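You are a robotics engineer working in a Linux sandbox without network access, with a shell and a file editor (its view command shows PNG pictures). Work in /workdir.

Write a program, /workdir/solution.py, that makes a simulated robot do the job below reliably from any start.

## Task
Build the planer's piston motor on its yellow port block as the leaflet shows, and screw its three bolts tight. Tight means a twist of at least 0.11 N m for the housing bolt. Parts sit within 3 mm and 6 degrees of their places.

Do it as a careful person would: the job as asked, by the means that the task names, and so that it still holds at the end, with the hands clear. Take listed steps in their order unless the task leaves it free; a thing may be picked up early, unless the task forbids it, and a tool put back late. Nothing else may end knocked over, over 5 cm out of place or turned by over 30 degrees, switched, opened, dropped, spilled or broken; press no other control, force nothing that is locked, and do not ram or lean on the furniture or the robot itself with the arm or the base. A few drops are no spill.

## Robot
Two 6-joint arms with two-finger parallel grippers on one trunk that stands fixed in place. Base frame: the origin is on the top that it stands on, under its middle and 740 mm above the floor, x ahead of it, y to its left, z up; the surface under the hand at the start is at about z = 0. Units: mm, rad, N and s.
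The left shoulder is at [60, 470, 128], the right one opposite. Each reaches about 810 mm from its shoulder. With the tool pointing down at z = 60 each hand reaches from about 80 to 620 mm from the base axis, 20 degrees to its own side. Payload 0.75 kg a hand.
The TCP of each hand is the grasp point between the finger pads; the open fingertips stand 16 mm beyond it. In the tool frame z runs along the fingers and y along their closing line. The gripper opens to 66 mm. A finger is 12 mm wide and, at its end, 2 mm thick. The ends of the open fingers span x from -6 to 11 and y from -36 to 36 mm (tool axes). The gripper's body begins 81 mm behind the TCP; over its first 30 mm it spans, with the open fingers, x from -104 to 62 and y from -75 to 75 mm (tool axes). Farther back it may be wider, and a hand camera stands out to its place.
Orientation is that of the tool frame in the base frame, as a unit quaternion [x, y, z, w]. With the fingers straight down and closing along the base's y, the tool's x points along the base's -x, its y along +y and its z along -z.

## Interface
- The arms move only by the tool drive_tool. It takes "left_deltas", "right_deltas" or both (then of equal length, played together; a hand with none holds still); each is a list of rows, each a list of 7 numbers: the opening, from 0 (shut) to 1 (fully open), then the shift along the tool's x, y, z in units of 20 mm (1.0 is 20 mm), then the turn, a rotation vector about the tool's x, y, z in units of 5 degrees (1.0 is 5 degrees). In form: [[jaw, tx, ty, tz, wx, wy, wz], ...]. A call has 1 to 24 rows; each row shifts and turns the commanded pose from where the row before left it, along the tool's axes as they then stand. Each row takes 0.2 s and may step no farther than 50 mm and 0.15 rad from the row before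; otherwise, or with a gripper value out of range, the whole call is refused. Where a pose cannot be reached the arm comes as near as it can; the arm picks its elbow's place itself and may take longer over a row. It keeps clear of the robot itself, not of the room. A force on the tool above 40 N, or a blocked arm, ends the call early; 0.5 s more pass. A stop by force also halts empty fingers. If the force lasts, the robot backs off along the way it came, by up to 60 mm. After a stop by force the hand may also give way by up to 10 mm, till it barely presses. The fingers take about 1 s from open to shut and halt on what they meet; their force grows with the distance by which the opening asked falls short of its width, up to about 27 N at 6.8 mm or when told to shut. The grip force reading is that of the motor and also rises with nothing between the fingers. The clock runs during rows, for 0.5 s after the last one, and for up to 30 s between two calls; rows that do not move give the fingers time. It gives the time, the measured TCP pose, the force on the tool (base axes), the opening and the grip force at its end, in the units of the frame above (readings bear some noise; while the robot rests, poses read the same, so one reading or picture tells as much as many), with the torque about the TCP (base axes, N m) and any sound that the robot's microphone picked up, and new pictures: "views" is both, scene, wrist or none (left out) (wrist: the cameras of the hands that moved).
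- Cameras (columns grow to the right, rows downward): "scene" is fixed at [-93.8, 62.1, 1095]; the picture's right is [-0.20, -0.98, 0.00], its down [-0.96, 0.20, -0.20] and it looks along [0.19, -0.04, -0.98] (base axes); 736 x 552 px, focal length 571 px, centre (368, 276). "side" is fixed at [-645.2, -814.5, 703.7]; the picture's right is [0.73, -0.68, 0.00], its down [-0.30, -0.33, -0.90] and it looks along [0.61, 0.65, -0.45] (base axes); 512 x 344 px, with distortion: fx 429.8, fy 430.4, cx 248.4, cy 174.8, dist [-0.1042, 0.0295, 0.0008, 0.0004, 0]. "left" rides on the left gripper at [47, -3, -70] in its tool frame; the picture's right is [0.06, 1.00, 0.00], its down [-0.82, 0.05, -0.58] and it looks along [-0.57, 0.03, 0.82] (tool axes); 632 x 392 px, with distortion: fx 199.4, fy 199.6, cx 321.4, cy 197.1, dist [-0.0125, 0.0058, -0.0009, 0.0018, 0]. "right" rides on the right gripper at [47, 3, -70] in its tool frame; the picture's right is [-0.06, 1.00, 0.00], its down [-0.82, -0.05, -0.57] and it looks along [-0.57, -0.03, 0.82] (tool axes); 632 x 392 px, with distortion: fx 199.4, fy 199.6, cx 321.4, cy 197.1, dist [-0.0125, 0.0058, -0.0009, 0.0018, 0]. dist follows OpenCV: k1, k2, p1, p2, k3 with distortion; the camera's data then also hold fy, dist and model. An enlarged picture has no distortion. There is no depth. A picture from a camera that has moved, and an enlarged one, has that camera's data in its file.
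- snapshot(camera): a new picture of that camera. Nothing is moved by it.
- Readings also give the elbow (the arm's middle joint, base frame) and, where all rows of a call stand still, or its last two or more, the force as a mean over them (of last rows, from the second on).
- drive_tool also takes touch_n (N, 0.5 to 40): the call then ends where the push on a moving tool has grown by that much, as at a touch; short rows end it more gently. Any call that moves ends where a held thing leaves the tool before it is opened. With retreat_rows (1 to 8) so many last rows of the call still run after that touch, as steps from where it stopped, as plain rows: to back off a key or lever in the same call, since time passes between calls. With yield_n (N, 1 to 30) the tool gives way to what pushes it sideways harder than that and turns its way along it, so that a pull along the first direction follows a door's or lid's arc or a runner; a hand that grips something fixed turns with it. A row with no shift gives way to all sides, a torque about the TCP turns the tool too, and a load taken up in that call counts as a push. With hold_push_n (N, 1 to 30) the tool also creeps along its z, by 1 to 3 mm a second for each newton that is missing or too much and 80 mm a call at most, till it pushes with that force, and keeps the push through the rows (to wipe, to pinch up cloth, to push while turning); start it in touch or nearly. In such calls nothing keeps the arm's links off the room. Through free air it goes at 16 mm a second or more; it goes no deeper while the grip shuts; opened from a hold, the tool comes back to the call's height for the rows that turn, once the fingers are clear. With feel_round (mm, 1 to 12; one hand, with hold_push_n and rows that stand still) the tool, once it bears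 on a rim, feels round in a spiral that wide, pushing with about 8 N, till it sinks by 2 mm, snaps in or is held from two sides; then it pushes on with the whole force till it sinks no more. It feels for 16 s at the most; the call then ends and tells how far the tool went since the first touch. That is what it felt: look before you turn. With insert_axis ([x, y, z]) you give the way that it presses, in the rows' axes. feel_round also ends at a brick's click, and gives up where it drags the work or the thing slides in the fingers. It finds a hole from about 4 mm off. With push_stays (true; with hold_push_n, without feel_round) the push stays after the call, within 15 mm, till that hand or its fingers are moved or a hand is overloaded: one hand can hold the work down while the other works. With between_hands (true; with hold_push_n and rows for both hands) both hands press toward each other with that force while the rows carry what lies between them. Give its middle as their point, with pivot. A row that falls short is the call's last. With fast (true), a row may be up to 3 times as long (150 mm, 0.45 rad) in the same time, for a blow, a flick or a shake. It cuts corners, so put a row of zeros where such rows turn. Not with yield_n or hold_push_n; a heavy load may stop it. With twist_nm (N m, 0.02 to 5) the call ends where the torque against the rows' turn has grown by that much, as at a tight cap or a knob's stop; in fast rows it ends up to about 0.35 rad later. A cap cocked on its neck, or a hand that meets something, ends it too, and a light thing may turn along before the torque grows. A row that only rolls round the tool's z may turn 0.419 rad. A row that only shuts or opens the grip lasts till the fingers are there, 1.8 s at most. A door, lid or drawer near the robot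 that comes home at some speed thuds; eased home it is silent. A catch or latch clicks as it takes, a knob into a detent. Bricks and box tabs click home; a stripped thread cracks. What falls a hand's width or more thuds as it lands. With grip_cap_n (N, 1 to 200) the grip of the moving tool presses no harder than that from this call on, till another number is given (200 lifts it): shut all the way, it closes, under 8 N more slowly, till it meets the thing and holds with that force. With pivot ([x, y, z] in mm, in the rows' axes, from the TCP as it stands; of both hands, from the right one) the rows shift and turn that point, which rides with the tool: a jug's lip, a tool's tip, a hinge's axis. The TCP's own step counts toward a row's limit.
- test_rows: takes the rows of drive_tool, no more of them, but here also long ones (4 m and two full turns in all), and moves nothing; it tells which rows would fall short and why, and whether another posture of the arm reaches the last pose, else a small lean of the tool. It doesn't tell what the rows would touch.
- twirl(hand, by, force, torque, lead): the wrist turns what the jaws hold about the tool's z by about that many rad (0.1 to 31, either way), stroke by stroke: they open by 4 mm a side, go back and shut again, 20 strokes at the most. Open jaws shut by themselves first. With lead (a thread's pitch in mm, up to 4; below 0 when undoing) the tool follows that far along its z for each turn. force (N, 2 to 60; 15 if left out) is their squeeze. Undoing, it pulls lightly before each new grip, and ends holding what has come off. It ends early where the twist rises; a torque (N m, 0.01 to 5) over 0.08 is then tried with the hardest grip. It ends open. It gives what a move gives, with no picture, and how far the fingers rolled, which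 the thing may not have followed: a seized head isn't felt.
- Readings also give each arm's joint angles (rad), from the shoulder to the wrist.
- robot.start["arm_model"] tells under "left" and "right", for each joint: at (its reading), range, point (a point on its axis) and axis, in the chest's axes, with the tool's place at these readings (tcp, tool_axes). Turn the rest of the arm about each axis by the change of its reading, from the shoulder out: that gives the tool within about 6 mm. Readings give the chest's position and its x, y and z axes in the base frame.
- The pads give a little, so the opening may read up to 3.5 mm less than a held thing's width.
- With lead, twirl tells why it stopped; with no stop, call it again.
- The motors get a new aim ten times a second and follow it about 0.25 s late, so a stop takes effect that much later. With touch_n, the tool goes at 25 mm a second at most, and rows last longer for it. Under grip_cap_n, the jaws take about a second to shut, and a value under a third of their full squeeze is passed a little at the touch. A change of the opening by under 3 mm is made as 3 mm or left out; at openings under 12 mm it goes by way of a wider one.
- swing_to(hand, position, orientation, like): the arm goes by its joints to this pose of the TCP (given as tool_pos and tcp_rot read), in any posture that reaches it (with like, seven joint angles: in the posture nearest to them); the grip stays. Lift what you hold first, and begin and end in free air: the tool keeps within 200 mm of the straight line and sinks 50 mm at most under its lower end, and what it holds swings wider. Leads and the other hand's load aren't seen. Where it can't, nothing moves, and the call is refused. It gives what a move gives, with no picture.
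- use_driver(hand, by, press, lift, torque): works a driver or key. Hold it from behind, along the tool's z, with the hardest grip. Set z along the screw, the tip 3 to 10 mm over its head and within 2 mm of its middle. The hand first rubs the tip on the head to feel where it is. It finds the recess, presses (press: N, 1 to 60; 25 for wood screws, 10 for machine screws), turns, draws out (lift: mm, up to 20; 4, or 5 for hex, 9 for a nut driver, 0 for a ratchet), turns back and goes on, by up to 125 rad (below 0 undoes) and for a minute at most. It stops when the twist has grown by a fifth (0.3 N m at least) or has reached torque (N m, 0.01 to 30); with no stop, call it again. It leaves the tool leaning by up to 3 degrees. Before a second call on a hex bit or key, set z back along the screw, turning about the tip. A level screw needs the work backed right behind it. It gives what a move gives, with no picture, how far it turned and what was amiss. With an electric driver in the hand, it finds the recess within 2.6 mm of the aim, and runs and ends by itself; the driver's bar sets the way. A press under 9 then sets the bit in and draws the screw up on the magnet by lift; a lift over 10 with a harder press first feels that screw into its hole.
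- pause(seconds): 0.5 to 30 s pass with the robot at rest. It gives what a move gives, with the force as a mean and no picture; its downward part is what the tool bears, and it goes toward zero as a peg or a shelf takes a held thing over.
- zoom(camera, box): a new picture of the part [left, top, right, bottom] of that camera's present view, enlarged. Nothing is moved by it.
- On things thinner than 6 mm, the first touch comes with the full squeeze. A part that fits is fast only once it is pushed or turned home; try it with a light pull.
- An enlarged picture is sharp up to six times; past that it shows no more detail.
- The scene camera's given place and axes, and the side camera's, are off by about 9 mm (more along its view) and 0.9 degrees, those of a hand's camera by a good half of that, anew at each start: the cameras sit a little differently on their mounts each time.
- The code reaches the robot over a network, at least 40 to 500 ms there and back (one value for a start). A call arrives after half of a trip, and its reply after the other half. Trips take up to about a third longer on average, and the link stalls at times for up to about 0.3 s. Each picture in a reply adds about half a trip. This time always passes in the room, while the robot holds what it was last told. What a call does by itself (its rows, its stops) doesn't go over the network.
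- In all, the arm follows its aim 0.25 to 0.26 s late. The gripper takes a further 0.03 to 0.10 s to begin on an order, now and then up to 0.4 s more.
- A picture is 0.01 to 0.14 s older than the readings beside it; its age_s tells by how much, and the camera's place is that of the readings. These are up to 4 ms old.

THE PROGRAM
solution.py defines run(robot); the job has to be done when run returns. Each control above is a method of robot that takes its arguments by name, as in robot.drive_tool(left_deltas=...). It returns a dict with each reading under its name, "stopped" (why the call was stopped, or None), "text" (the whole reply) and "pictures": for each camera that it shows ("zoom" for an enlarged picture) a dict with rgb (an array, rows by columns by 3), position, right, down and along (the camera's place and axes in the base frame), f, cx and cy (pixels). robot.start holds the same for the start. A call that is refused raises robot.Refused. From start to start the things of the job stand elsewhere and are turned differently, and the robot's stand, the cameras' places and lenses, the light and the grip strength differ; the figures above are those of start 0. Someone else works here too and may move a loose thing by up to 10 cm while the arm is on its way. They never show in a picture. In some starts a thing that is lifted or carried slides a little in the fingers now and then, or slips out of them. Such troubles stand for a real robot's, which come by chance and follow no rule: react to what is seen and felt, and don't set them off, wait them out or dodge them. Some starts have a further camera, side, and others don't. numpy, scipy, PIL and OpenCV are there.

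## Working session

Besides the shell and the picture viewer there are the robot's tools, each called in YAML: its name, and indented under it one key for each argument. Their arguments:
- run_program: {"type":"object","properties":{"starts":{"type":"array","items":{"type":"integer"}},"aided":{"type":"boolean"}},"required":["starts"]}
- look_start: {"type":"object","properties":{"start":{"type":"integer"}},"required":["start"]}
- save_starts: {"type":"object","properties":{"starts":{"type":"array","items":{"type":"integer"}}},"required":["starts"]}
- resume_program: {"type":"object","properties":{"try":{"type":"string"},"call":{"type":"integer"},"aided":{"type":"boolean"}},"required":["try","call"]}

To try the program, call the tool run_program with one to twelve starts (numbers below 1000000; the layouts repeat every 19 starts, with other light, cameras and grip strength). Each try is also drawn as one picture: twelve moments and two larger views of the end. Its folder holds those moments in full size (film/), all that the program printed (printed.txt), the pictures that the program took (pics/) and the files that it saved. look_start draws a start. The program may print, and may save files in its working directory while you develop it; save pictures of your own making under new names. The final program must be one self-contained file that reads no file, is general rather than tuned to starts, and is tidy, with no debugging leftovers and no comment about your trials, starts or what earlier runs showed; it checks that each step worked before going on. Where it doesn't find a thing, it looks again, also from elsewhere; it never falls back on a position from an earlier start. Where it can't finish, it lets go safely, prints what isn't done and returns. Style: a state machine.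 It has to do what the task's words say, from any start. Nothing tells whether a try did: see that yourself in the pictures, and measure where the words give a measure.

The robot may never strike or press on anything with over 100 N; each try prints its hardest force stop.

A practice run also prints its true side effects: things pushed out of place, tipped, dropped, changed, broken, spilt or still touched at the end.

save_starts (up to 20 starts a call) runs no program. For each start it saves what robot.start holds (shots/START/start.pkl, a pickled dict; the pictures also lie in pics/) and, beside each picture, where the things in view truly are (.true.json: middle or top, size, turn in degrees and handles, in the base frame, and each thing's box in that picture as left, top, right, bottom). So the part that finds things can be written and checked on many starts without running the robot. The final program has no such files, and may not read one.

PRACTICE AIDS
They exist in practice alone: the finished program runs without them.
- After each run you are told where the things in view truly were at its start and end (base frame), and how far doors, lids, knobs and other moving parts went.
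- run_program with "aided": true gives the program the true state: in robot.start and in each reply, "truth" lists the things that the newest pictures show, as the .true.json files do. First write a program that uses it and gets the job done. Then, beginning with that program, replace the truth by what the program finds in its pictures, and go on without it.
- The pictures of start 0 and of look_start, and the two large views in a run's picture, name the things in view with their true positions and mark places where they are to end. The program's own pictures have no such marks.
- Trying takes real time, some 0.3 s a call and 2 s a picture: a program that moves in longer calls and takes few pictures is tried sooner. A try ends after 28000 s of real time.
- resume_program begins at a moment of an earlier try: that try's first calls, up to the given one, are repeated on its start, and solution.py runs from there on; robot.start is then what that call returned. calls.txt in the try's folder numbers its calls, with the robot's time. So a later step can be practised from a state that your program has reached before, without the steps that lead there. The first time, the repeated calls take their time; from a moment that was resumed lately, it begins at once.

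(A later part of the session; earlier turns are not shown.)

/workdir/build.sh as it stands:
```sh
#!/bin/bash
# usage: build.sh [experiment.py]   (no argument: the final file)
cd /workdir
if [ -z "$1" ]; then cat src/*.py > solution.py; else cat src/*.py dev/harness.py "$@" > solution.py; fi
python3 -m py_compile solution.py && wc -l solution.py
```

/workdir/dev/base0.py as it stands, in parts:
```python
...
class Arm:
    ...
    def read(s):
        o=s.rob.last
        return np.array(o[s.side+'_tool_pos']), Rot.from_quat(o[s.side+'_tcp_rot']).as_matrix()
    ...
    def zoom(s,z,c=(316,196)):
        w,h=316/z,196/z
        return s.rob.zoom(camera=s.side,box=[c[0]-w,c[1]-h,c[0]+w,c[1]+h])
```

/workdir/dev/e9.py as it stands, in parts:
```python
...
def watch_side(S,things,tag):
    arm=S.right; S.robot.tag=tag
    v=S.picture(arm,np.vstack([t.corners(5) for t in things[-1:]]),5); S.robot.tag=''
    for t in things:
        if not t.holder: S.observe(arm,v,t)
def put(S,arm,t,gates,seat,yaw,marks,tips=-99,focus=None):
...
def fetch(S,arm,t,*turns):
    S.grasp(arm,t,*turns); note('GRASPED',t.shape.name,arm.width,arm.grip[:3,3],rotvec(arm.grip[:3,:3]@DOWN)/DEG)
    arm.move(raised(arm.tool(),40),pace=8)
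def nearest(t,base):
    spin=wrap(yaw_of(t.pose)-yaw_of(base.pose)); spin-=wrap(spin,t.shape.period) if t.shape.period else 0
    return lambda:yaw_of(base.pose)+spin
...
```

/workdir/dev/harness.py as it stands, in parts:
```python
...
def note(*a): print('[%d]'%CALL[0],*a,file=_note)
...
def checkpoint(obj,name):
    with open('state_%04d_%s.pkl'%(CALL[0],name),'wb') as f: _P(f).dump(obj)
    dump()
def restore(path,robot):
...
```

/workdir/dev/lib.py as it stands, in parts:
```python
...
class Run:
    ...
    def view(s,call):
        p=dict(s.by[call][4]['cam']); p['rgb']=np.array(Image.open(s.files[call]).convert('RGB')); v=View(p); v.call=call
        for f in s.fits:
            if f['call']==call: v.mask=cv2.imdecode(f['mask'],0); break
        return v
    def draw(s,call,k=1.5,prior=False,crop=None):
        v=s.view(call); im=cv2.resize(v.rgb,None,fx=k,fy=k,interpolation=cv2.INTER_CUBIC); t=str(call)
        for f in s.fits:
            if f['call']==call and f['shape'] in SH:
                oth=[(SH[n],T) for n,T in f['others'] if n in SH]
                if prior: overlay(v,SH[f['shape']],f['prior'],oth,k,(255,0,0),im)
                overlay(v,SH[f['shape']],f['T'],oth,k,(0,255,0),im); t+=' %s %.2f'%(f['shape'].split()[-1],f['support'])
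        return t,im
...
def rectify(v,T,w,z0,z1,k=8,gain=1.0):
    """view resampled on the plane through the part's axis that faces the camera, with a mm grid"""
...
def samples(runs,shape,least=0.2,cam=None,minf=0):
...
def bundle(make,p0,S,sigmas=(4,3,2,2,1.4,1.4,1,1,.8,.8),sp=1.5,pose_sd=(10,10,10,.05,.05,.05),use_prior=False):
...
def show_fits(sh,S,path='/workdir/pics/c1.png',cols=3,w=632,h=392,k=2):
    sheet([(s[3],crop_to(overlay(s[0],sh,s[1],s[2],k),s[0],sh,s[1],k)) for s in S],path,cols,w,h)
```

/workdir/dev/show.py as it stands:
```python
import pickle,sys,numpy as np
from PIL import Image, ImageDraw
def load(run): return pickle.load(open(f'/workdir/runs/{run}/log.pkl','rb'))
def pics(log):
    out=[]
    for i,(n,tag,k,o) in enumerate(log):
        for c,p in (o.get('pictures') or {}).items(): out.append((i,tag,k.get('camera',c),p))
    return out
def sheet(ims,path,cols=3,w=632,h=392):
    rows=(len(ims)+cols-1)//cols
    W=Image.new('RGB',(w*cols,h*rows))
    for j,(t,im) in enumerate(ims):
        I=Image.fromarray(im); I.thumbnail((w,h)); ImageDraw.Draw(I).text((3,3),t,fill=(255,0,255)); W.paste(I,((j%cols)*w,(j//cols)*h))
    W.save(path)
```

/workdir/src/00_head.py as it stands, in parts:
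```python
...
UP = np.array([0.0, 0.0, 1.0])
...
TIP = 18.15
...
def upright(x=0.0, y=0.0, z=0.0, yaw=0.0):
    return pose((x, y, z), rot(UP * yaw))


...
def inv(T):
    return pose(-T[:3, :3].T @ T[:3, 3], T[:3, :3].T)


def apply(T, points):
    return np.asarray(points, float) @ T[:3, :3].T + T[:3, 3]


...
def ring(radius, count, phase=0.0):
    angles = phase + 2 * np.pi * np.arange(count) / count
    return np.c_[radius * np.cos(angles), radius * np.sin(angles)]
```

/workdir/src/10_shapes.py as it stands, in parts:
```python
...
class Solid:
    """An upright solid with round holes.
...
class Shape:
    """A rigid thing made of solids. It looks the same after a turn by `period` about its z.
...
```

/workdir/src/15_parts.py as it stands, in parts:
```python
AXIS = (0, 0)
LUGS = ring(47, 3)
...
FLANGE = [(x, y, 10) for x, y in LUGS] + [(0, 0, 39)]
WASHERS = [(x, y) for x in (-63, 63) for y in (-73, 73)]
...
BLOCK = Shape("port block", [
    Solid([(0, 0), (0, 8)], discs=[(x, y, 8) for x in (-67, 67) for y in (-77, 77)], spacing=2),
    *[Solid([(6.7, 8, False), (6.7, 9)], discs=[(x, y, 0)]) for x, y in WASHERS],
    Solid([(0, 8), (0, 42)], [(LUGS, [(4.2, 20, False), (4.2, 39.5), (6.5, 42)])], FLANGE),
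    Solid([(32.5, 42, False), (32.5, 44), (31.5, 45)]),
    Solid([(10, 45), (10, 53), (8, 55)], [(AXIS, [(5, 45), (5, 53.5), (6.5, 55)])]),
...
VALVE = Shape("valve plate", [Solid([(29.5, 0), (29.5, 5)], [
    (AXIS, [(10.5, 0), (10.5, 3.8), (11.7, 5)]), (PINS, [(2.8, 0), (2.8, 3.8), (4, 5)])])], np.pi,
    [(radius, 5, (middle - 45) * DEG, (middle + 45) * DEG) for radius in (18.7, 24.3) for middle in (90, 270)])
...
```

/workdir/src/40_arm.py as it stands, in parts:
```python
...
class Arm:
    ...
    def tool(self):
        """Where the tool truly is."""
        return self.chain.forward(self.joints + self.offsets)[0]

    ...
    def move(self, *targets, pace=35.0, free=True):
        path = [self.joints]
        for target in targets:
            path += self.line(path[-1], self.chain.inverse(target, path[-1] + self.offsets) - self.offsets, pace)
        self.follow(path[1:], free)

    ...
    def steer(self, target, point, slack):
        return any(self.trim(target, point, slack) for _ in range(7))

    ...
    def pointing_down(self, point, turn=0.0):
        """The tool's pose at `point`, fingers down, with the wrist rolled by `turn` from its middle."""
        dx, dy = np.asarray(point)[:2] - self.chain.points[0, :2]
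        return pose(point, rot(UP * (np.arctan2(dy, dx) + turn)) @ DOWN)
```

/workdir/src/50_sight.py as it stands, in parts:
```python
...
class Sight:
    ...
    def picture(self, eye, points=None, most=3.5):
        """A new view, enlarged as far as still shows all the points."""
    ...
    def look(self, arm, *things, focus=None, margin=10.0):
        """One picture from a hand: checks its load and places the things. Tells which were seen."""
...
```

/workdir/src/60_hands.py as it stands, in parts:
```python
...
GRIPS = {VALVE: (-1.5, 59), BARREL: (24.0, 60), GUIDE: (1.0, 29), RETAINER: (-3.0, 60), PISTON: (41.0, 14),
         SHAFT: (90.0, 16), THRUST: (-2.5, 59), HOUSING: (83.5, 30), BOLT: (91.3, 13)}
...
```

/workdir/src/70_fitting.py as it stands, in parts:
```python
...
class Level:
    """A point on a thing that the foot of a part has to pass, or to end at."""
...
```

View /workdir/runs/015_start1/film.png

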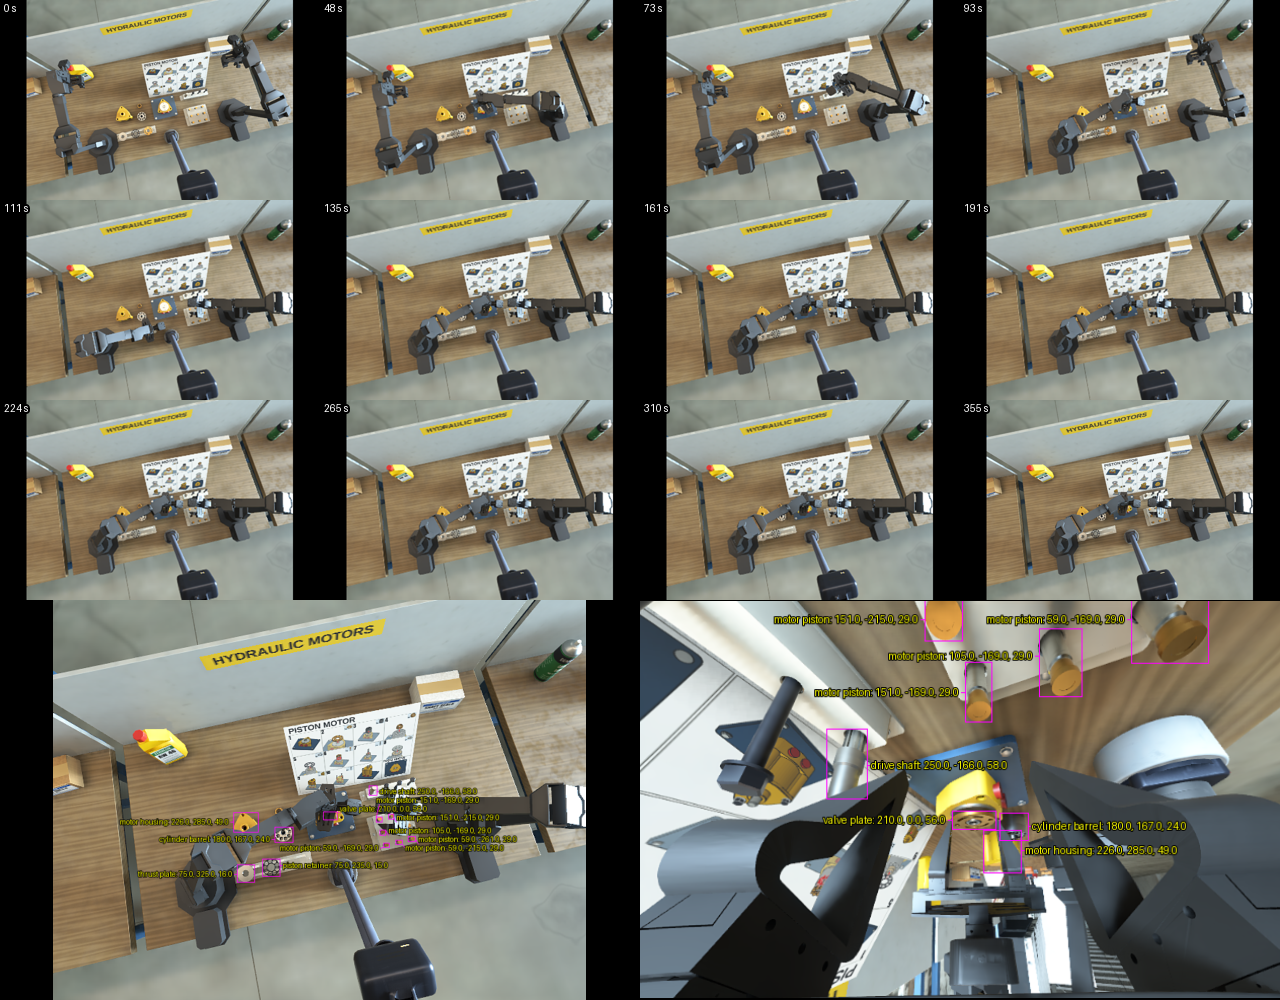

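```bash
cd /workdir && cat > dev/d1.py <<'E'
from lib import *
r=Run(sys.argv[1]); k=float(sys.argv[2])
ims=[r.draw(int(c),k) if not c.startswith('r') else (c,cv2.resize(r.view(int(c[1:])).rgb,None,fx=k,fy=k,interpolation=cv2.INTER_CUBIC)) for c in sys.argv[3:]]
sheet(ims,'/workdir/pics/c1.png',2 if len(ims)>1 else 1,int(632*k),int(392*k))
E
cd dev && python3 d1.py 015_start1 1.3 50 r50 57 r57; grep enter ../runs/015_start2/notes.txt | cut -c1-100 | head -8
```

```text
[55] enter -5.47795799838164 [ 0.01  0.51 -5.48] [ 0.4  0.  -1.9]
[59] enter -0.6513006168488786 [ 0.12  0.23 -0.65] [ 0.4  0.9 -1.1]
[66] enter -0.5340189886753706 [-0.06 -0.31 -0.53] [-1.   1.7  9. ]
[69] enter -0.6783325118341494 [ 0.28 -0.08 -0.68] [-2.9  6.3 -1.1]
[72] enter -0.6545245862877778 [-0.05  0.49 -0.65] [-1.7  4.4 -0.2]
[76] enter -0.6265062884215098 [-0.29  0.68 -0.63] [ 0.4 -0.9  4.3]
[80] enter -0.45869026260477597 [-0.15  0.55 -0.46] [0.3 1.1 1.8]
[84] enter -0.6212024567031236 [-0.41  0.35 -0.62] [-0.2  3.5  6.2]
```

View /workdir/pics/c1.png

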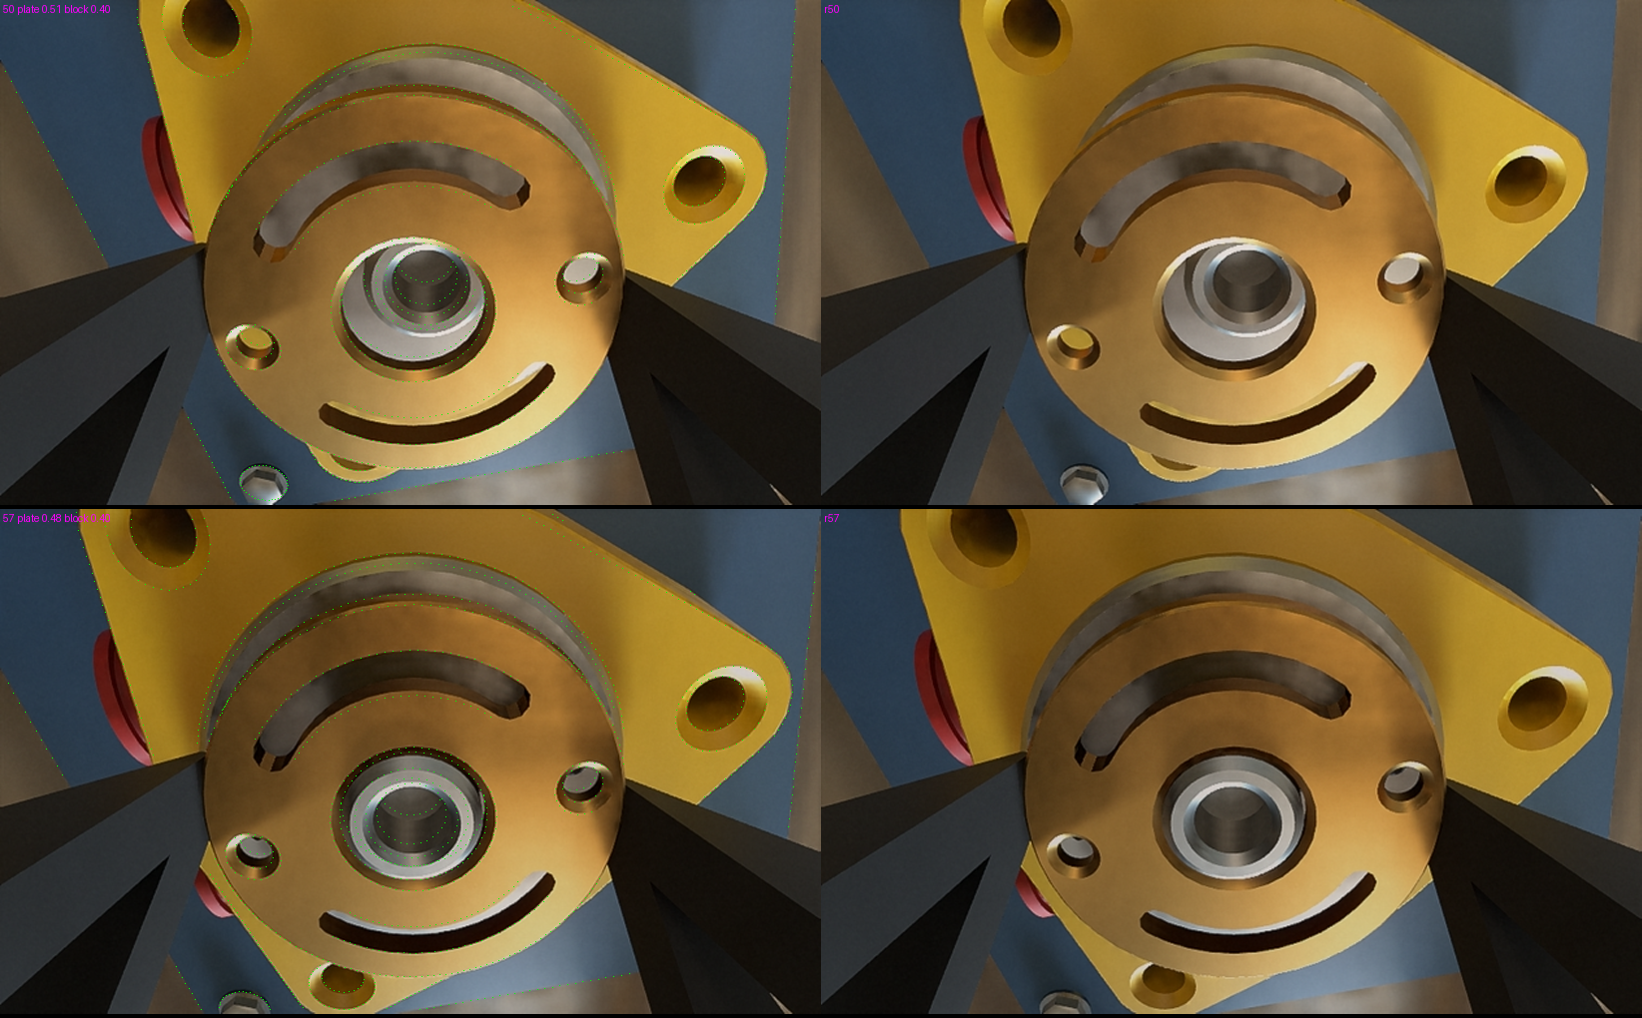

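```bash
cd /workdir && ls runs/015_start1/*.pkl && sed -n 55,60p runs/015_start1/calls.txt | cut -c1-150 && cat > dev/e10.py <<'E'
def dev_main(rob):
    S=restore('/workdir/runs/015_start1/'+[f for f in os.listdir('/workdir/runs/015_start1') if 'setup' in f][0],rob)
    B=S.by[BLOCK.name]
    S.picture(S.right,apply(B.pose,[(x,y,z) for x in(-33,33) for y in (-33,33) for z in (42,58)]),6)
    rob.zoom(camera='left',box=[220,140,420,264])
    rob.zoom(camera='left',box=[220,170,320,232])
    rob.zoom(camera='left',box=[320,170,420,232])
E
./build.sh dev/e10.py
```

```text
runs/015_start1/log.pkl
runs/015_start1/state_0037_setup.pkl
55 127.7 s zoom
56 130.3 s drive_tool
57 130.4 s zoom
58 132.9 s drive_tool
59 134.6 s drive_tool
60 134.7 s zoom
1115 solution.py
```

resume_program:
  try: "015_start1"
  call: 58

```text
start 1: the program ran to its end; ended at 134 s after 4 calls; force stops 0; side effects: motor valve is still touched; picture: runs/016_start1/film.png
truly, at the start (base frame, mm): valve plate middle [75.0, 145.0, 16.0], turned -70.0 degrees; cylinder barrel middle [180.0, 167.0, 24.0], turned -102.0 degrees; ball guide middle [262.0, 170.0, 7.0], turned -65.0 degrees; piston retainer middle [75.0, 235.0, 15.0], turned -90.0 degrees; motor piston middle [59.0, -169.0, 29.0], turned -90.0 degrees; motor piston middle [59.0, -215.0, 29.0], turned -90.0 degrees; motor piston middle [59.0, -261.0, 29.0], turned -90.0 degrees; motor piston middle [105.0, -169.0, 29.0], turned -90.0 degrees; motor piston middle [105.0, -215.0, 29.0], turned -90.0 degrees; motor piston middle [105.0, -261.0, 29.0], turned -90.0 degrees; motor piston middle [151.0, -169.0, 29.0], turned -90.0 degrees; motor piston middle [151.0, -215.0, 29.0], turned -90.0 degrees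; motor piston middle [151.0, -261.0, 29.0], turned -90.0 degrees; drive shaft middle [250.0, -166.0, 58.0], turned -90.0 degrees; thrust plate middle [75.0, 325.0, 16.0], turned -90.0 degrees; motor housing middle [226.0, 285.0, 49.0], turned -89.0 degrees
truly, at the end (base frame, mm): valve plate middle [210.0, 0.0, 53.0], turned -90.0 degrees; cylinder barrel middle [180.0, 167.0, 24.0], turned -102.0 degrees; ball guide middle [262.0, 170.0, 7.0], turned -65.0 degrees; piston retainer middle [75.0, 235.0, 15.0], turned -90.0 degrees; motor piston middle [59.0, -169.0, 29.0], turned -90.0 degrees; motor piston middle [59.0, -215.0, 29.0], turned -90.0 degrees; motor piston middle [59.0, -261.0, 29.0], turned -90.0 degrees; motor piston middle [105.0, -169.0, 29.0], turned -90.0 degrees; motor piston middle [105.0, -215.0, 29.0], turned -90.0 degrees; motor piston middle [105.0, -261.0, 29.0], turned -90.0 degrees; motor piston middle [151.0, -169.0, 29.0], turned -90.0 degrees; motor piston middle [151.0, -215.0, 29.0], turned -90.0 degrees; motor piston middle [151.0, -261.0, 29.0], turned -90.0 degrees; drive shaft middle [250.0, -166.0, 58.0], turned -90.0 degrees; thrust plate middle [75.0, 325.0, 16.0], turned -90.0 degrees; motor housing middle [226.0, 285.0, 49.0], turned -89.0 degrees
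calls 41 wall 74 cpu 0
```

```bash
cd /workdir && grep -E "found|offsets" runs/015_start1/notes.txt | cut -c1-150; ls runs/016_start1/pics | tail -8; python3 - <<'E'
import sys; sys.path.insert(0,'/workdir/dev')
from lib import *
fs=sorted(glob.glob('/workdir/runs/016_start1/pics/*zoom.png'))[-4:]
sheet([(f[-12:],np.array(Image.open(f).convert('RGB'))) for f in fs],'/workdir/pics/c1.png',2,632,392)
E
```

```text
[11] found port block (array([216.43,   4.52,  -0.  ]), np.float64(-0.2587149346132306))
[11] found piston tray (array([ 108.22, -210.4 ,    0.  ]), np.float64(179.68903211513984))
[11] found bolt stand (array([ 263.24, -237.84,    0.03]), np.float64(179.7149324538544))
[11] found motor housing (array([227.9 , 283.13,   0.03]), np.float64(120.74762637240799))
[11] found cylinder barrel (array([189.09, 168.37,  -0.03]), np.float64(27.52989248976972))
[11] found valve plate (array([ 83.83, 148.26,  12.93]), np.float64(20.02598971210159))
[11] found piston retainer (array([ 83.86, 238.93,  12.98]), np.float64(-0.2660041891506041))
[11] found thrust plate (array([ 83.78, 329.55,  12.95]), np.float64(-0.0003714358302624606))
[11] found ball guide (array([271.85, 173.34,  -0.02]), np.float64(0.0008543656100846578))
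[14] offsets [-28.24   1.47  -5.51  22.42  31.35  -5.15] [213.92  -1.62   0.  ]
[16] offsets [-28.22  -1.43   0.04  20.43  27.14  -6.22] [213.79  -1.9    0.  ]
[18] offsets [-22.97  -3.65   6.07  16.27  23.32   0.57] [213.71  -1.99  -0.  ]
[20] offsets [-20.46   1.39 -10.93  19.    34.63   4.17] [ 103.82 -212.73   -0.  ]
[22] offsets [-21.92   2.52 -11.88  17.68  34.1    2.65] [ 103.28 -212.57   -0.  ]
[25] offsets [-17.01  -1.12  -8.01  16.54  34.25   7.71] [ 248.52 -235.82    0.03]
[27] offsets [-19.     0.38  -7.66  16.04  32.68   6.41] [ 248.49 -235.75    0.03]
[31] offsets [-14.9   -9.5   15.98  28.4    4.58 -71.58] [210.3   -0.13   0.03]
[33] offsets [-14.47  -5.67  10.47  27.6    7.39 -68.96] [210.56  -0.29   0.04]
[35] offsets [-18.09  -7.78  13.87  30.38   4.23 -73.54] [210.53  -0.27   0.03]
074_zoom.json
074_zoom.png
075_zoom.json
075_zoom.png
076_zoom.json
076_zoom.png
077_zoom.json
077_zoom.png
```

View /workdir/pics/c1.png

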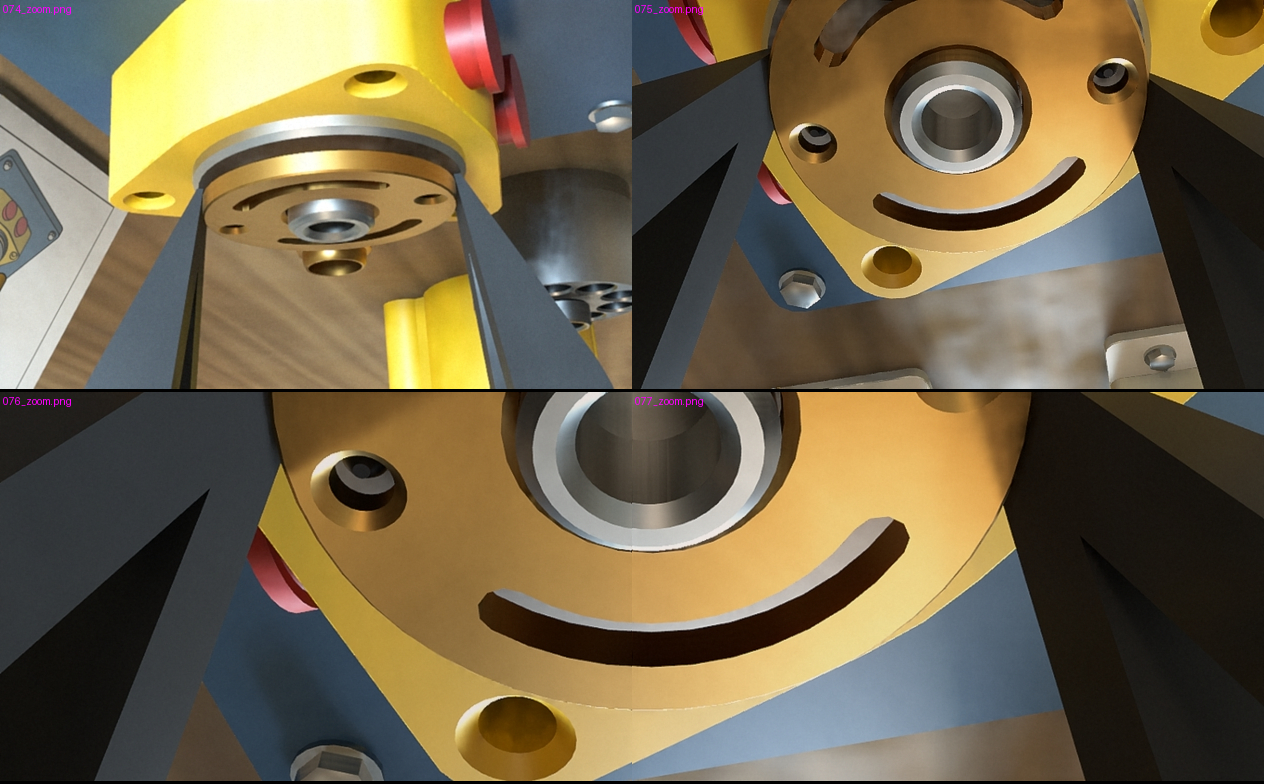

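```bash
cd /workdir && python3 - <<'E'
import sys; sys.path.insert(0,'/workdir/dev')
from lib import *
im=np.array(Image.open('/workdir/runs/016_start1/pics/074_zoom.png').convert('RGB'))[90:270,170:490][::-1,::-1]
Image.fromarray(cv2.resize(np.ascontiguousarray(im),None,fx=4,fy=4,interpolation=cv2.INTER_CUBIC)).save('/workdir/pics/c1.png')
E
```

```text
(no output)
```

View /workdir/pics/c1.png

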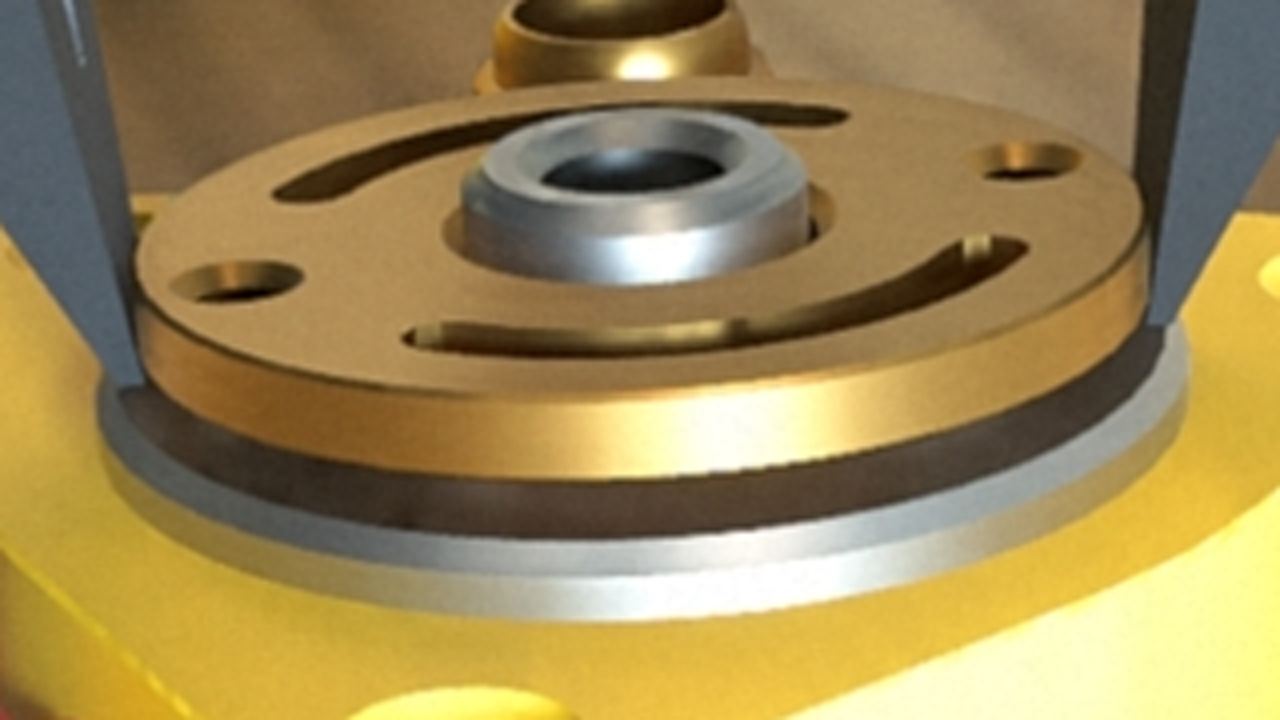

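```bash
cd /workdir && grep -h -i -B8 "GRASPED.*guide" runs/013_start*/notes.txt | cut -c1-170 | head -50
```

```text
(no output)
```

```bash
cd /workdir && cat dev/e6.py | head -40; grep -h -i "grip\|GRASP" runs/013_start*/notes.txt | cut -c1-170 | head -30
```

```text
def cam_pose(arm,c,dist,elev,turn=0.0,off=0.0):
    """tool pose whose camera looks at c from dist, elev rad above it"""
    R0=arm.pointing_down(c,turn)[:3,:3]; out=-R0[:,0]
    pitch=55*DEG-elev-off
    R=R0@rot([0,-pitch,0]); assert R[:,2]@out>-0.3
    eye=c-dist*(out*np.cos(elev)-UP*np.sin(elev))
    return pose(eye-R@arm.mount[:3,3],R)
def shot(S,arm,t,tag):
    S.robot.tag=tag
    v=S.picture(arm,t.corners(8),6); Tc,doubt,_=S.estimate.sighting(arm,t)
    locate(v,t.shape,Tc,spread(Tc,[4,4,4,.02,.02,.03])); S.robot.tag=''
def show(S,arm,t):
    other=S.right if arm is S.left else S.left; sg=1 if arm is S.left else -1
    hang=arm.grip[2,3]; mid=np.array([235,sg*30,175.]); home=other.tool()
    arm.move(raised(arm.tool(),235-arm.tool()[2,3]),arm.pointing_down(mid+UP*(hang-min(t.shape.height/2,35))))
    S.look(arm,focus=[t]); c=apply(t.pose,UP*t.shape.height/2); note('shown',t.shape.name,arm.grip[:3,3],arm.width)
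    T=cam_pose(other,c,175+t.shape.radius,0,off=8*DEG); other.move(raised(T@pose((0,0,-30)),30),T); shot(S,other,t,'side')
    A=arm.tool(); to=other.as_camera()[0][:3,3]-c; to[2]=0; to/=np.linalg.norm(to)
    R=rot(np.cross(-UP,to)*30*DEG); arm.move(pose(c+R@(A[:3,3]-c),R@A[:3,:3])); t.pose=arm.tool()@arm.grip; shot(S,other,t,'under')
    arm.move(A); other.move(raised(T@pose((0,0,-30)),30)); other.move(home)
def dev_main(rob):
    S=setup(rob); checkpoint(S,'setup')
    tray,stand=S.by[TRAY.name],S.by[STAND.name]
    todo={0:[VALVE,BARREL,GUIDE],1:[RETAINER,THRUST,HOUSING],2:[PISTON],3:[SHAFT],4:[BOLT]}[START]
    if START==2:
        for k in range(4):
            arm=S.left; arm.move(raised(arm.tool(),10*(-1)**k))
            for w in (0,0.5,3):
                if w: o=rob.pause(seconds=w)
                o=rob.last; v=S.picture(arm); Tr=pose(o['left_tool_pos'],Rotation.from_quat(o['left_tcp_rot']).as_matrix()); note('sync',k,w,Tr[:3,3],v.given[:3,3],(inv(Tr)@v.given)[:3,3])
    for sh in todo:
        arm=S.left
        if START>1:
            arm=S.right; S.park(S.left)
            base,xy={PISTON:(tray,(0,0)),SHAFT:(stand,SHAFT_HOLE),BOLT:(stand,BOLT_HOLES[1])}[sh]
            t=S.add(sh,base.pose@upright(*xy,4),1.5,1.0)
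            if sh is BOLT:
                S.travel(arm,arm.pointing_down(apply(t.pose,UP*170))); S.look(arm,stand,t)
                turns=wrap(yaw_of(t.pose)-yaw_of(arm.pointing_down(t.pose[:3,3])@pose(rotation=DOWN)),60*DEG)+np.array([0.0])
        else: t=S.by[sh.name]
[47] grasped 58.4 [ 1.82 -0.04 19.  ] [   0.12   -0.09 -107.13]
[73] grasped 59.5 [ 2.07  0.01 42.88] [ -0.33   0.34 -72.2 ]
    S.grasp(arm,t,*([turns] if sh is BOLT else [])); note('grasped',arm.width,arm.grip[:3,3],rotvec(arm.grip[:3,:3]@DOWN)/DEG); T=arm.tool()
  File "solution.py", line 973, in grasp
[45] grasped 59.2 [ 1.87  0.09 18.39] [ -0.01   0.52 -85.83]
[70] grasped 58.1 [ 1.11  0.05 18.42] [ -0.08   0.38 -84.39]
[94] grasped 30.6 [  1.52  -0.92 102.46] [   0.06    0.72 -171.08]
[70] grasped 12.5 [ 1.75  0.14 59.  ] [ 0.17  0.7  73.12]
[46] grasped 15.1 [  2.82   1.01 109.03] [ 0.28  1.66 67.53]
[48] grasped 12.0 [  0.86   0.14 113.04] [-0.68 -1.05 60.02]
```

```bash
cd /workdir && python3 - <<'E'
s=open('dev/e9.py').read()
helpers=s[:s.index('def dev_main')]
open('dev/helpers.py','w').write(helpers+'''def resume(rob,run,name):
    import glob
    S=restore(glob.glob('/workdir/runs/%s/state_*_%s.pkl'%(run,name))[0],rob); return S
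''')
E
cat > dev/e10.py <<'E'
def dev_main(rob):
    S=resume(rob,'015_start1','setup'); B=S.by[BLOCK.name]; L=S.left; valve=S.by[VALVE.name]
    for w in (60,30):
        L.jaw=w/66
        at=lambda z:L.pointing_down(apply(B.pose,[0,0,z+TIP]),0.6)
        L.move(at(70)); L.move(at(52),pace=8); S.look(L,B); L.steer(at(50),UP*TIP,[1,1,1,.01,.01,.01]); S.look(L,B)
        for z in (47,45,43,41):
            L.move(at(z),pace=3,free=False); S.look(L,B); note('touch',w,z,apply(inv(B.pose)@L.tool(),UP*TIP))
        watch_side(S,[B],'touch'); S.picture(S.right,apply(B.pose,[(x,y,z) for x in(-33,33) for y in (-33,33) for z in (42,58)]),6)
        L.move(at(70),free=False)
    GRIPS[VALVE]=(2,59)
    fetch(S,L,valve); put(S,L,valve,[Level(B,55),Level(B,49)],Level(B,45),nearest(valve,B),[B],0,[valve]); watch_side(S,[B,valve],'valve'); checkpoint(S,'valve')
E
./build.sh dev/helpers.py dev/e10.py
```

```text
1150 solution.py
```

resume_program:
  try: "015_start1"
  call: 37

```text
start 1: the program ran to its end; ended at 179 s after 62 calls; force stops 0; side effects: none; picture: runs/017_start1/film.png
truly, at the start (base frame, mm): valve plate middle [75.0, 145.0, 16.0], turned -70.0 degrees; cylinder barrel middle [180.0, 167.0, 24.0], turned -102.0 degrees; ball guide middle [262.0, 170.0, 7.0], turned -65.0 degrees; piston retainer middle [75.0, 235.0, 15.0], turned -90.0 degrees; motor piston middle [59.0, -169.0, 29.0], turned -90.0 degrees; motor piston middle [59.0, -215.0, 29.0], turned -90.0 degrees; motor piston middle [59.0, -261.0, 29.0], turned -90.0 degrees; motor piston middle [105.0, -169.0, 29.0], turned -90.0 degrees; motor piston middle [105.0, -215.0, 29.0], turned -90.0 degrees; motor piston middle [105.0, -261.0, 29.0], turned -90.0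 degrees; motor piston middle [151.0, -169.0, 29.0], turned -90.0 degrees; motor piston middle [151.0, -215.0, 29.0], turned -90.0 degrees; motor piston middle [151.0, -261.0, 29.0], turned -90.0 degrees; drive shaft middle [250.0, -166.0, 58.0], turned -90.0 degrees; thrust plate middle [75.0, 325.0, 16.0], turned -90.0 degrees; motor housing middle [226.0, 285.0, 49.0], turned -89.0 degrees
truly, at the end (base frame, mm): valve plate middle [210.0, 0.0, 51.0], turned -90.0 degrees; cylinder barrel middle [180.0, 167.0, 24.0], turned -102.0 degrees; ball guide middle [262.0, 170.0, 7.0], turned -65.0 degrees; piston retainer middle [75.0, 235.0, 15.0], turned -90.0 degrees; motor piston middle [59.0, -169.0, 29.0], turned -90.0 degrees; motor piston middle [59.0, -215.0, 29.0], turned -90.0 degrees; motor piston middle [59.0, -261.0, 29.0], turned -90.0 degrees; motor piston middle [105.0, -169.0, 29.0], turned -90.0 degrees; motor piston middle [105.0, -215.0, 29.0], turned -90.0 degrees; motor piston middle [105.0, -261.0, 29.0], turned -90.0 degrees; motor piston middle [151.0, -169.0, 29.0], turned -90.0 degrees; motor piston middle [151.0, -215.0, 29.0], turned -90.0 degrees; motor piston middle [151.0, -261.0, 29.0], turned -90.0 degrees; drive shaft middle [250.0, -166.0, 58.0], turned -90.0 degrees; thrust plate middle [75.0, 325.0, 16.0], turned -90.0 degrees; motor housing middle [226.0, 285.0, 49.0], turned -89.0 degrees
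calls 99 wall 116 cpu 5
```

```bash
cd /workdir && grep -E "touch|GRASPED|enter|seat|PLACED" runs/017_start1/notes.txt | cut -c1-150 | head -30
```

```text
[44] touch 60 47 [ 0.34 -1.1  48.53]
[46] touch 60 45 [ 0.02 -0.77 46.01]
[48] touch 60 43 [ 0.08 -0.93 46.22]
[50] touch 60 41 [ 0.14 -1.16 46.05]
[60] touch 30 47 [ 0.66  0.31 47.98]
[62] touch 30 45 [ 0.64  1.19 46.2 ]
[64] touch 30 43 [ 0.39  0.75 46.13]
[66] touch 30 41 [ 0.45  0.33 46.14]
[81] GRASPED valve plate 58.1 [ 1.71  0.11 20.91] [  -0.07    0.05 -106.9 ]
[88] enter -5.479478169053586 [-0.28 -0.26 -5.48] [-0.1 -3.7  0.7]
[92] enter -3.148788479785651 [ 0.24 -0.13 -3.15] [ 1.4 -2.4  6.8]
[93] seat valve plate floor -1.2353720393015735 [ 0.26 -0.18  0.97] [-0.5 -0.1 -2. ]
[94] seat [0.29 0.15 1.01] grip [ 2.45  0.03 19.68]
[98] PLACED valve plate [-0.    0.17 45.31] -0.5117654711247009 1.2540822116592711
```

```bash
cd /workdir && python3 - <<'E'
import json
d=json.load(open('shots/1/pics/000_scene.true.json'))
d=d if isinstance(d,list) else d.get('things',d)
for t in d: 
    if 'piston' in str(t) and 'retainer' not in str(t): continue
    print(t)
E
ls shots/1 shots/1/pics
```

```text
{'name': 'valve plate', 'centre': [75.0, 145.0, 16.0], 'size': [59.0, 59.0, 5.0], 'yaw': -70.0, 'tilt': 0, 'foot_top_z': [13.0, 18.0], 'box': [325, 349, 348, 373]}
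{'name': 'cylinder barrel', 'centre': [180.0, 167.0, 24.0], 'size': [60.0, 60.0, 48.0], 'yaw': -102.0, 'tilt': 0, 'foot_top_z': [0.0, 48.0], 'box': [306, 309, 331, 334]}
{'name': 'ball guide', 'centre': [262.0, 170.0, 7.0], 'size': [29.0, 29.0, 14.0], 'yaw': -65.0, 'tilt': 0, 'foot_top_z': [0.0, 14.0], 'box': [307, 287, 318, 298]}
{'name': 'piston retainer', 'centre': [75.0, 235.0, 15.0], 'size': [60.0, 60.0, 4.0], 'yaw': -90.0, 'tilt': 0, 'foot_top_z': [13.0, 17.0], 'box': [289, 357, 313, 381]}
{'name': 'drive shaft', 'centre': [250.0, -166.0, 58.0], 'size': [19.0, 19.0, 107.0], 'yaw': -90.0, 'tilt': 0, 'foot_top_z': [4.0, 111.0], 'box': [436, 256, 447, 269]}
{'name': 'thrust plate', 'centre': [75.0, 325.0, 16.0], 'size': [59.0, 59.0, 5.0], 'yaw': -90.0, 'tilt': 0, 'foot_top_z': [13.0, 18.0], 'box': [254, 365, 278, 389]}
{'name': 'motor housing', 'centre': [226.0, 285.0, 49.0], 'size': [101.0, 97.0, 98.0], 'yaw': -89.0, 'tilt': 0, 'foot_top_z': [0.0, 98.0], 'box': [247, 293, 294, 335]}
shots/1:
pics
start.pkl

shots/1/pics:
000_left.json
000_left.png
000_left.true.json
000_right.json
000_right.png
000_right.true.json
000_scene.json
000_scene.png
000_scene.true.json
000_side.json
000_side.png
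000_side.true.json
```

```bash
cd /workdir/dev && cat > d2.py <<'E'
from lib import *
def make(zb,zt,hx,hy,zw,zf,rl,zd,rd,zo,ro):
    return Shape("port block", [
    Solid([(hx, zb), (hx, zt)], discs=[(x, y, 8) for x in (-67, 67) for y in (-77, 77)], spacing=2),
    *[Solid([(6.7, zt, False), (6.7, zw)], discs=[(x, y, 0)]) for x, y in WASHERS],
    Solid([(hy, zf), (hy, 42)], [(ring(rl,3), [(4.2, 20, False), (4.2, 39.5), (6.5, 42)])], FLANGE),
    Solid([(rd, 42, False), (rd, zd-1), (rd-1, zd)]),
    Solid([(ro, zd), (ro, zo-2), (ro-2, zo)], [(AXIS, [(5, 45), (5, zo-1.5), (6.5, zo)])]),
], 2 * np.pi)
S=samples(['015_start1'],'port block',0.3)[:7]+samples(['015_start2'],'port block',0.3)[:7]+samples(['017_start1'],'port block',0.3)[6:9]
print([s[3] for s in S])
sh,p=bundle(make,dict(zb=0,zt=8,hx=0,hy=0,zw=9.5,zf=8.2,rl=47,zd=45,rd=32.5,zo=55,ro=10),S,sigmas=(3,3,2,2,1.4,1.4,1,1,.8),sp=2)
show_fits(sh,[S[i] for i in (0,2,6,13)],cols=2)
E
python3 d2.py
```

```text
['0151:14', '0151:16', '0151:18', '0151:31', '0151:33', '0151:35', '0151:37', '0152:14', '0152:16', '0152:18', '0152:31', '0152:33', '0152:35', '0152:37', '0171:51', '0171:56', '0171:58']
zb=-2.27(0.11) zt=7.83(0.08) hx=0.30(0.05) hy=0.65(0.03) zw=10.27(0.10) zf=7.80(0.13) rl=47.31(0.04) zd=45.67(0.06) rd=32.07(0.03) zo=57.30(0.08) ro=10.21(0.03)
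 support [0.64 0.65 0.63 0.66 0.62 0.63 0.54 0.71 0.68 0.68 0.67 0.64 0.65 0.58 0.06 0.06 0.53]
```

View /workdir/pics/c1.png

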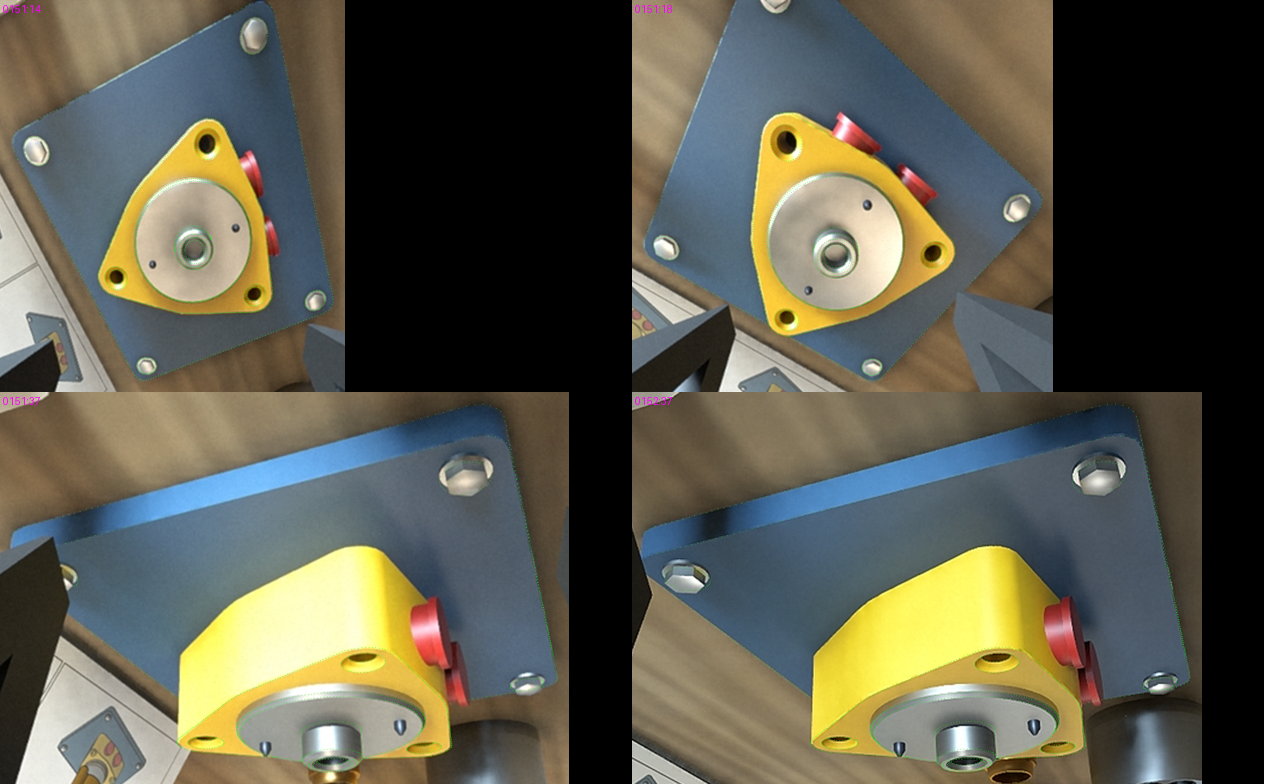

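```bash
cd /workdir/dev && cat > d2.py <<'E'
from lib import *
def make(zt,bx,by,wx,wy,rw,zw,lr,cr,ztop,zd,zd1,rd,rd1,zo,zo1,ro,ro1,ri,ri1,zi,rc,rh,zh):
    return Shape("port block", [
    Solid([(0, 0), (0, zt)], discs=[(x, y, 8) for x in (-bx, bx) for y in (-by, by)], spacing=2),
    *[Solid([(rw, zt, False), (rw, zw)], discs=[(x, y, 0)]) for x in (-wx,wx) for y in (-wy,wy)],
    Solid([(0, zt), (0, ztop)], [(LUGS, [(rh, 20, False), (rh, zh), (rc, ztop)])], [(x, y, lr) for x, y in LUGS] + [(0, 0, cr)]),
    Solid([(rd, ztop), (rd, zd1), (rd1, zd)]),
    Solid([(ro, zd), (ro, zo1), (ro1, zo)], [(AXIS, [(ri, zd,False), (ri, zi), (ri1, zo)])]),
], 2 * np.pi)
S=samples(['015_start1'],'port block',0.3)[:7]+samples(['015_start2'],'port block',0.3)[:7]+samples(['013_start2'],'port block',0.3)[:6]+samples(['013_start3'],'port block',0.3)[:6]
for s in S: s[1]=s[1]@upright(z=-2)
p=dict(zt=10,bx=67,by=77,wx=63,wy=73,rw=6.7,zw=11.5,lr=10.3,cr=39.7,ztop=44,zd=47.8,zd1=46.6,rd=32,rd1=30.8,zo=59.3,zo1=57.5,ro=10.1,ro1=8.3,ri=5.2,ri1=6.6,zi=57.8,rc=6.5,rh=4.2,zh=41.5)
sh,p=bundle(make,p,S,sigmas=(3,3,2,2,1.4,1.4,1,1,.8,.8,.8),sp=1.5)
ims=[rectify(S[i][0],S[i][1],36,38,66,12)[0] for i in (6,13)]
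Image.fromarray(np.vstack(ims)).save('/workdir/pics/c1.png')
E
python3 d2.py
```

```text
zt=10.00(0.10) bx=66.82(0.05) by=76.84(0.06) wx=63.01(0.06) wy=72.93(0.06) rw=6.85(0.02) zw=11.28(0.12) lr=9.92(0.03) cr=39.98(0.03) ztop=43.90(0.11) zd=48.10(0.12) zd1=45.82(0.14) rd=30.77(0.03) rd1=30.82(0.02) zo=58.88(0.14) zo1=58.70(0.18) ro=8.46(0.03) ro1=8.53(0.03) ri=5.37(0.05) ri1=6.84(0.04) zi=57.48(0.19) rc=6.41(0.02) rh=4.08(0.03) zh=41.76(0.15)
 support [0.66 0.69 0.66 0.77 0.74 0.73 0.59 0.76 0.8  0.78 0.8  0.79 0.8  0.63 0.74 0.79 0.78 0.8  0.79 0.79 0.76 0.74 0.77 0.8  0.78 0.78]
```

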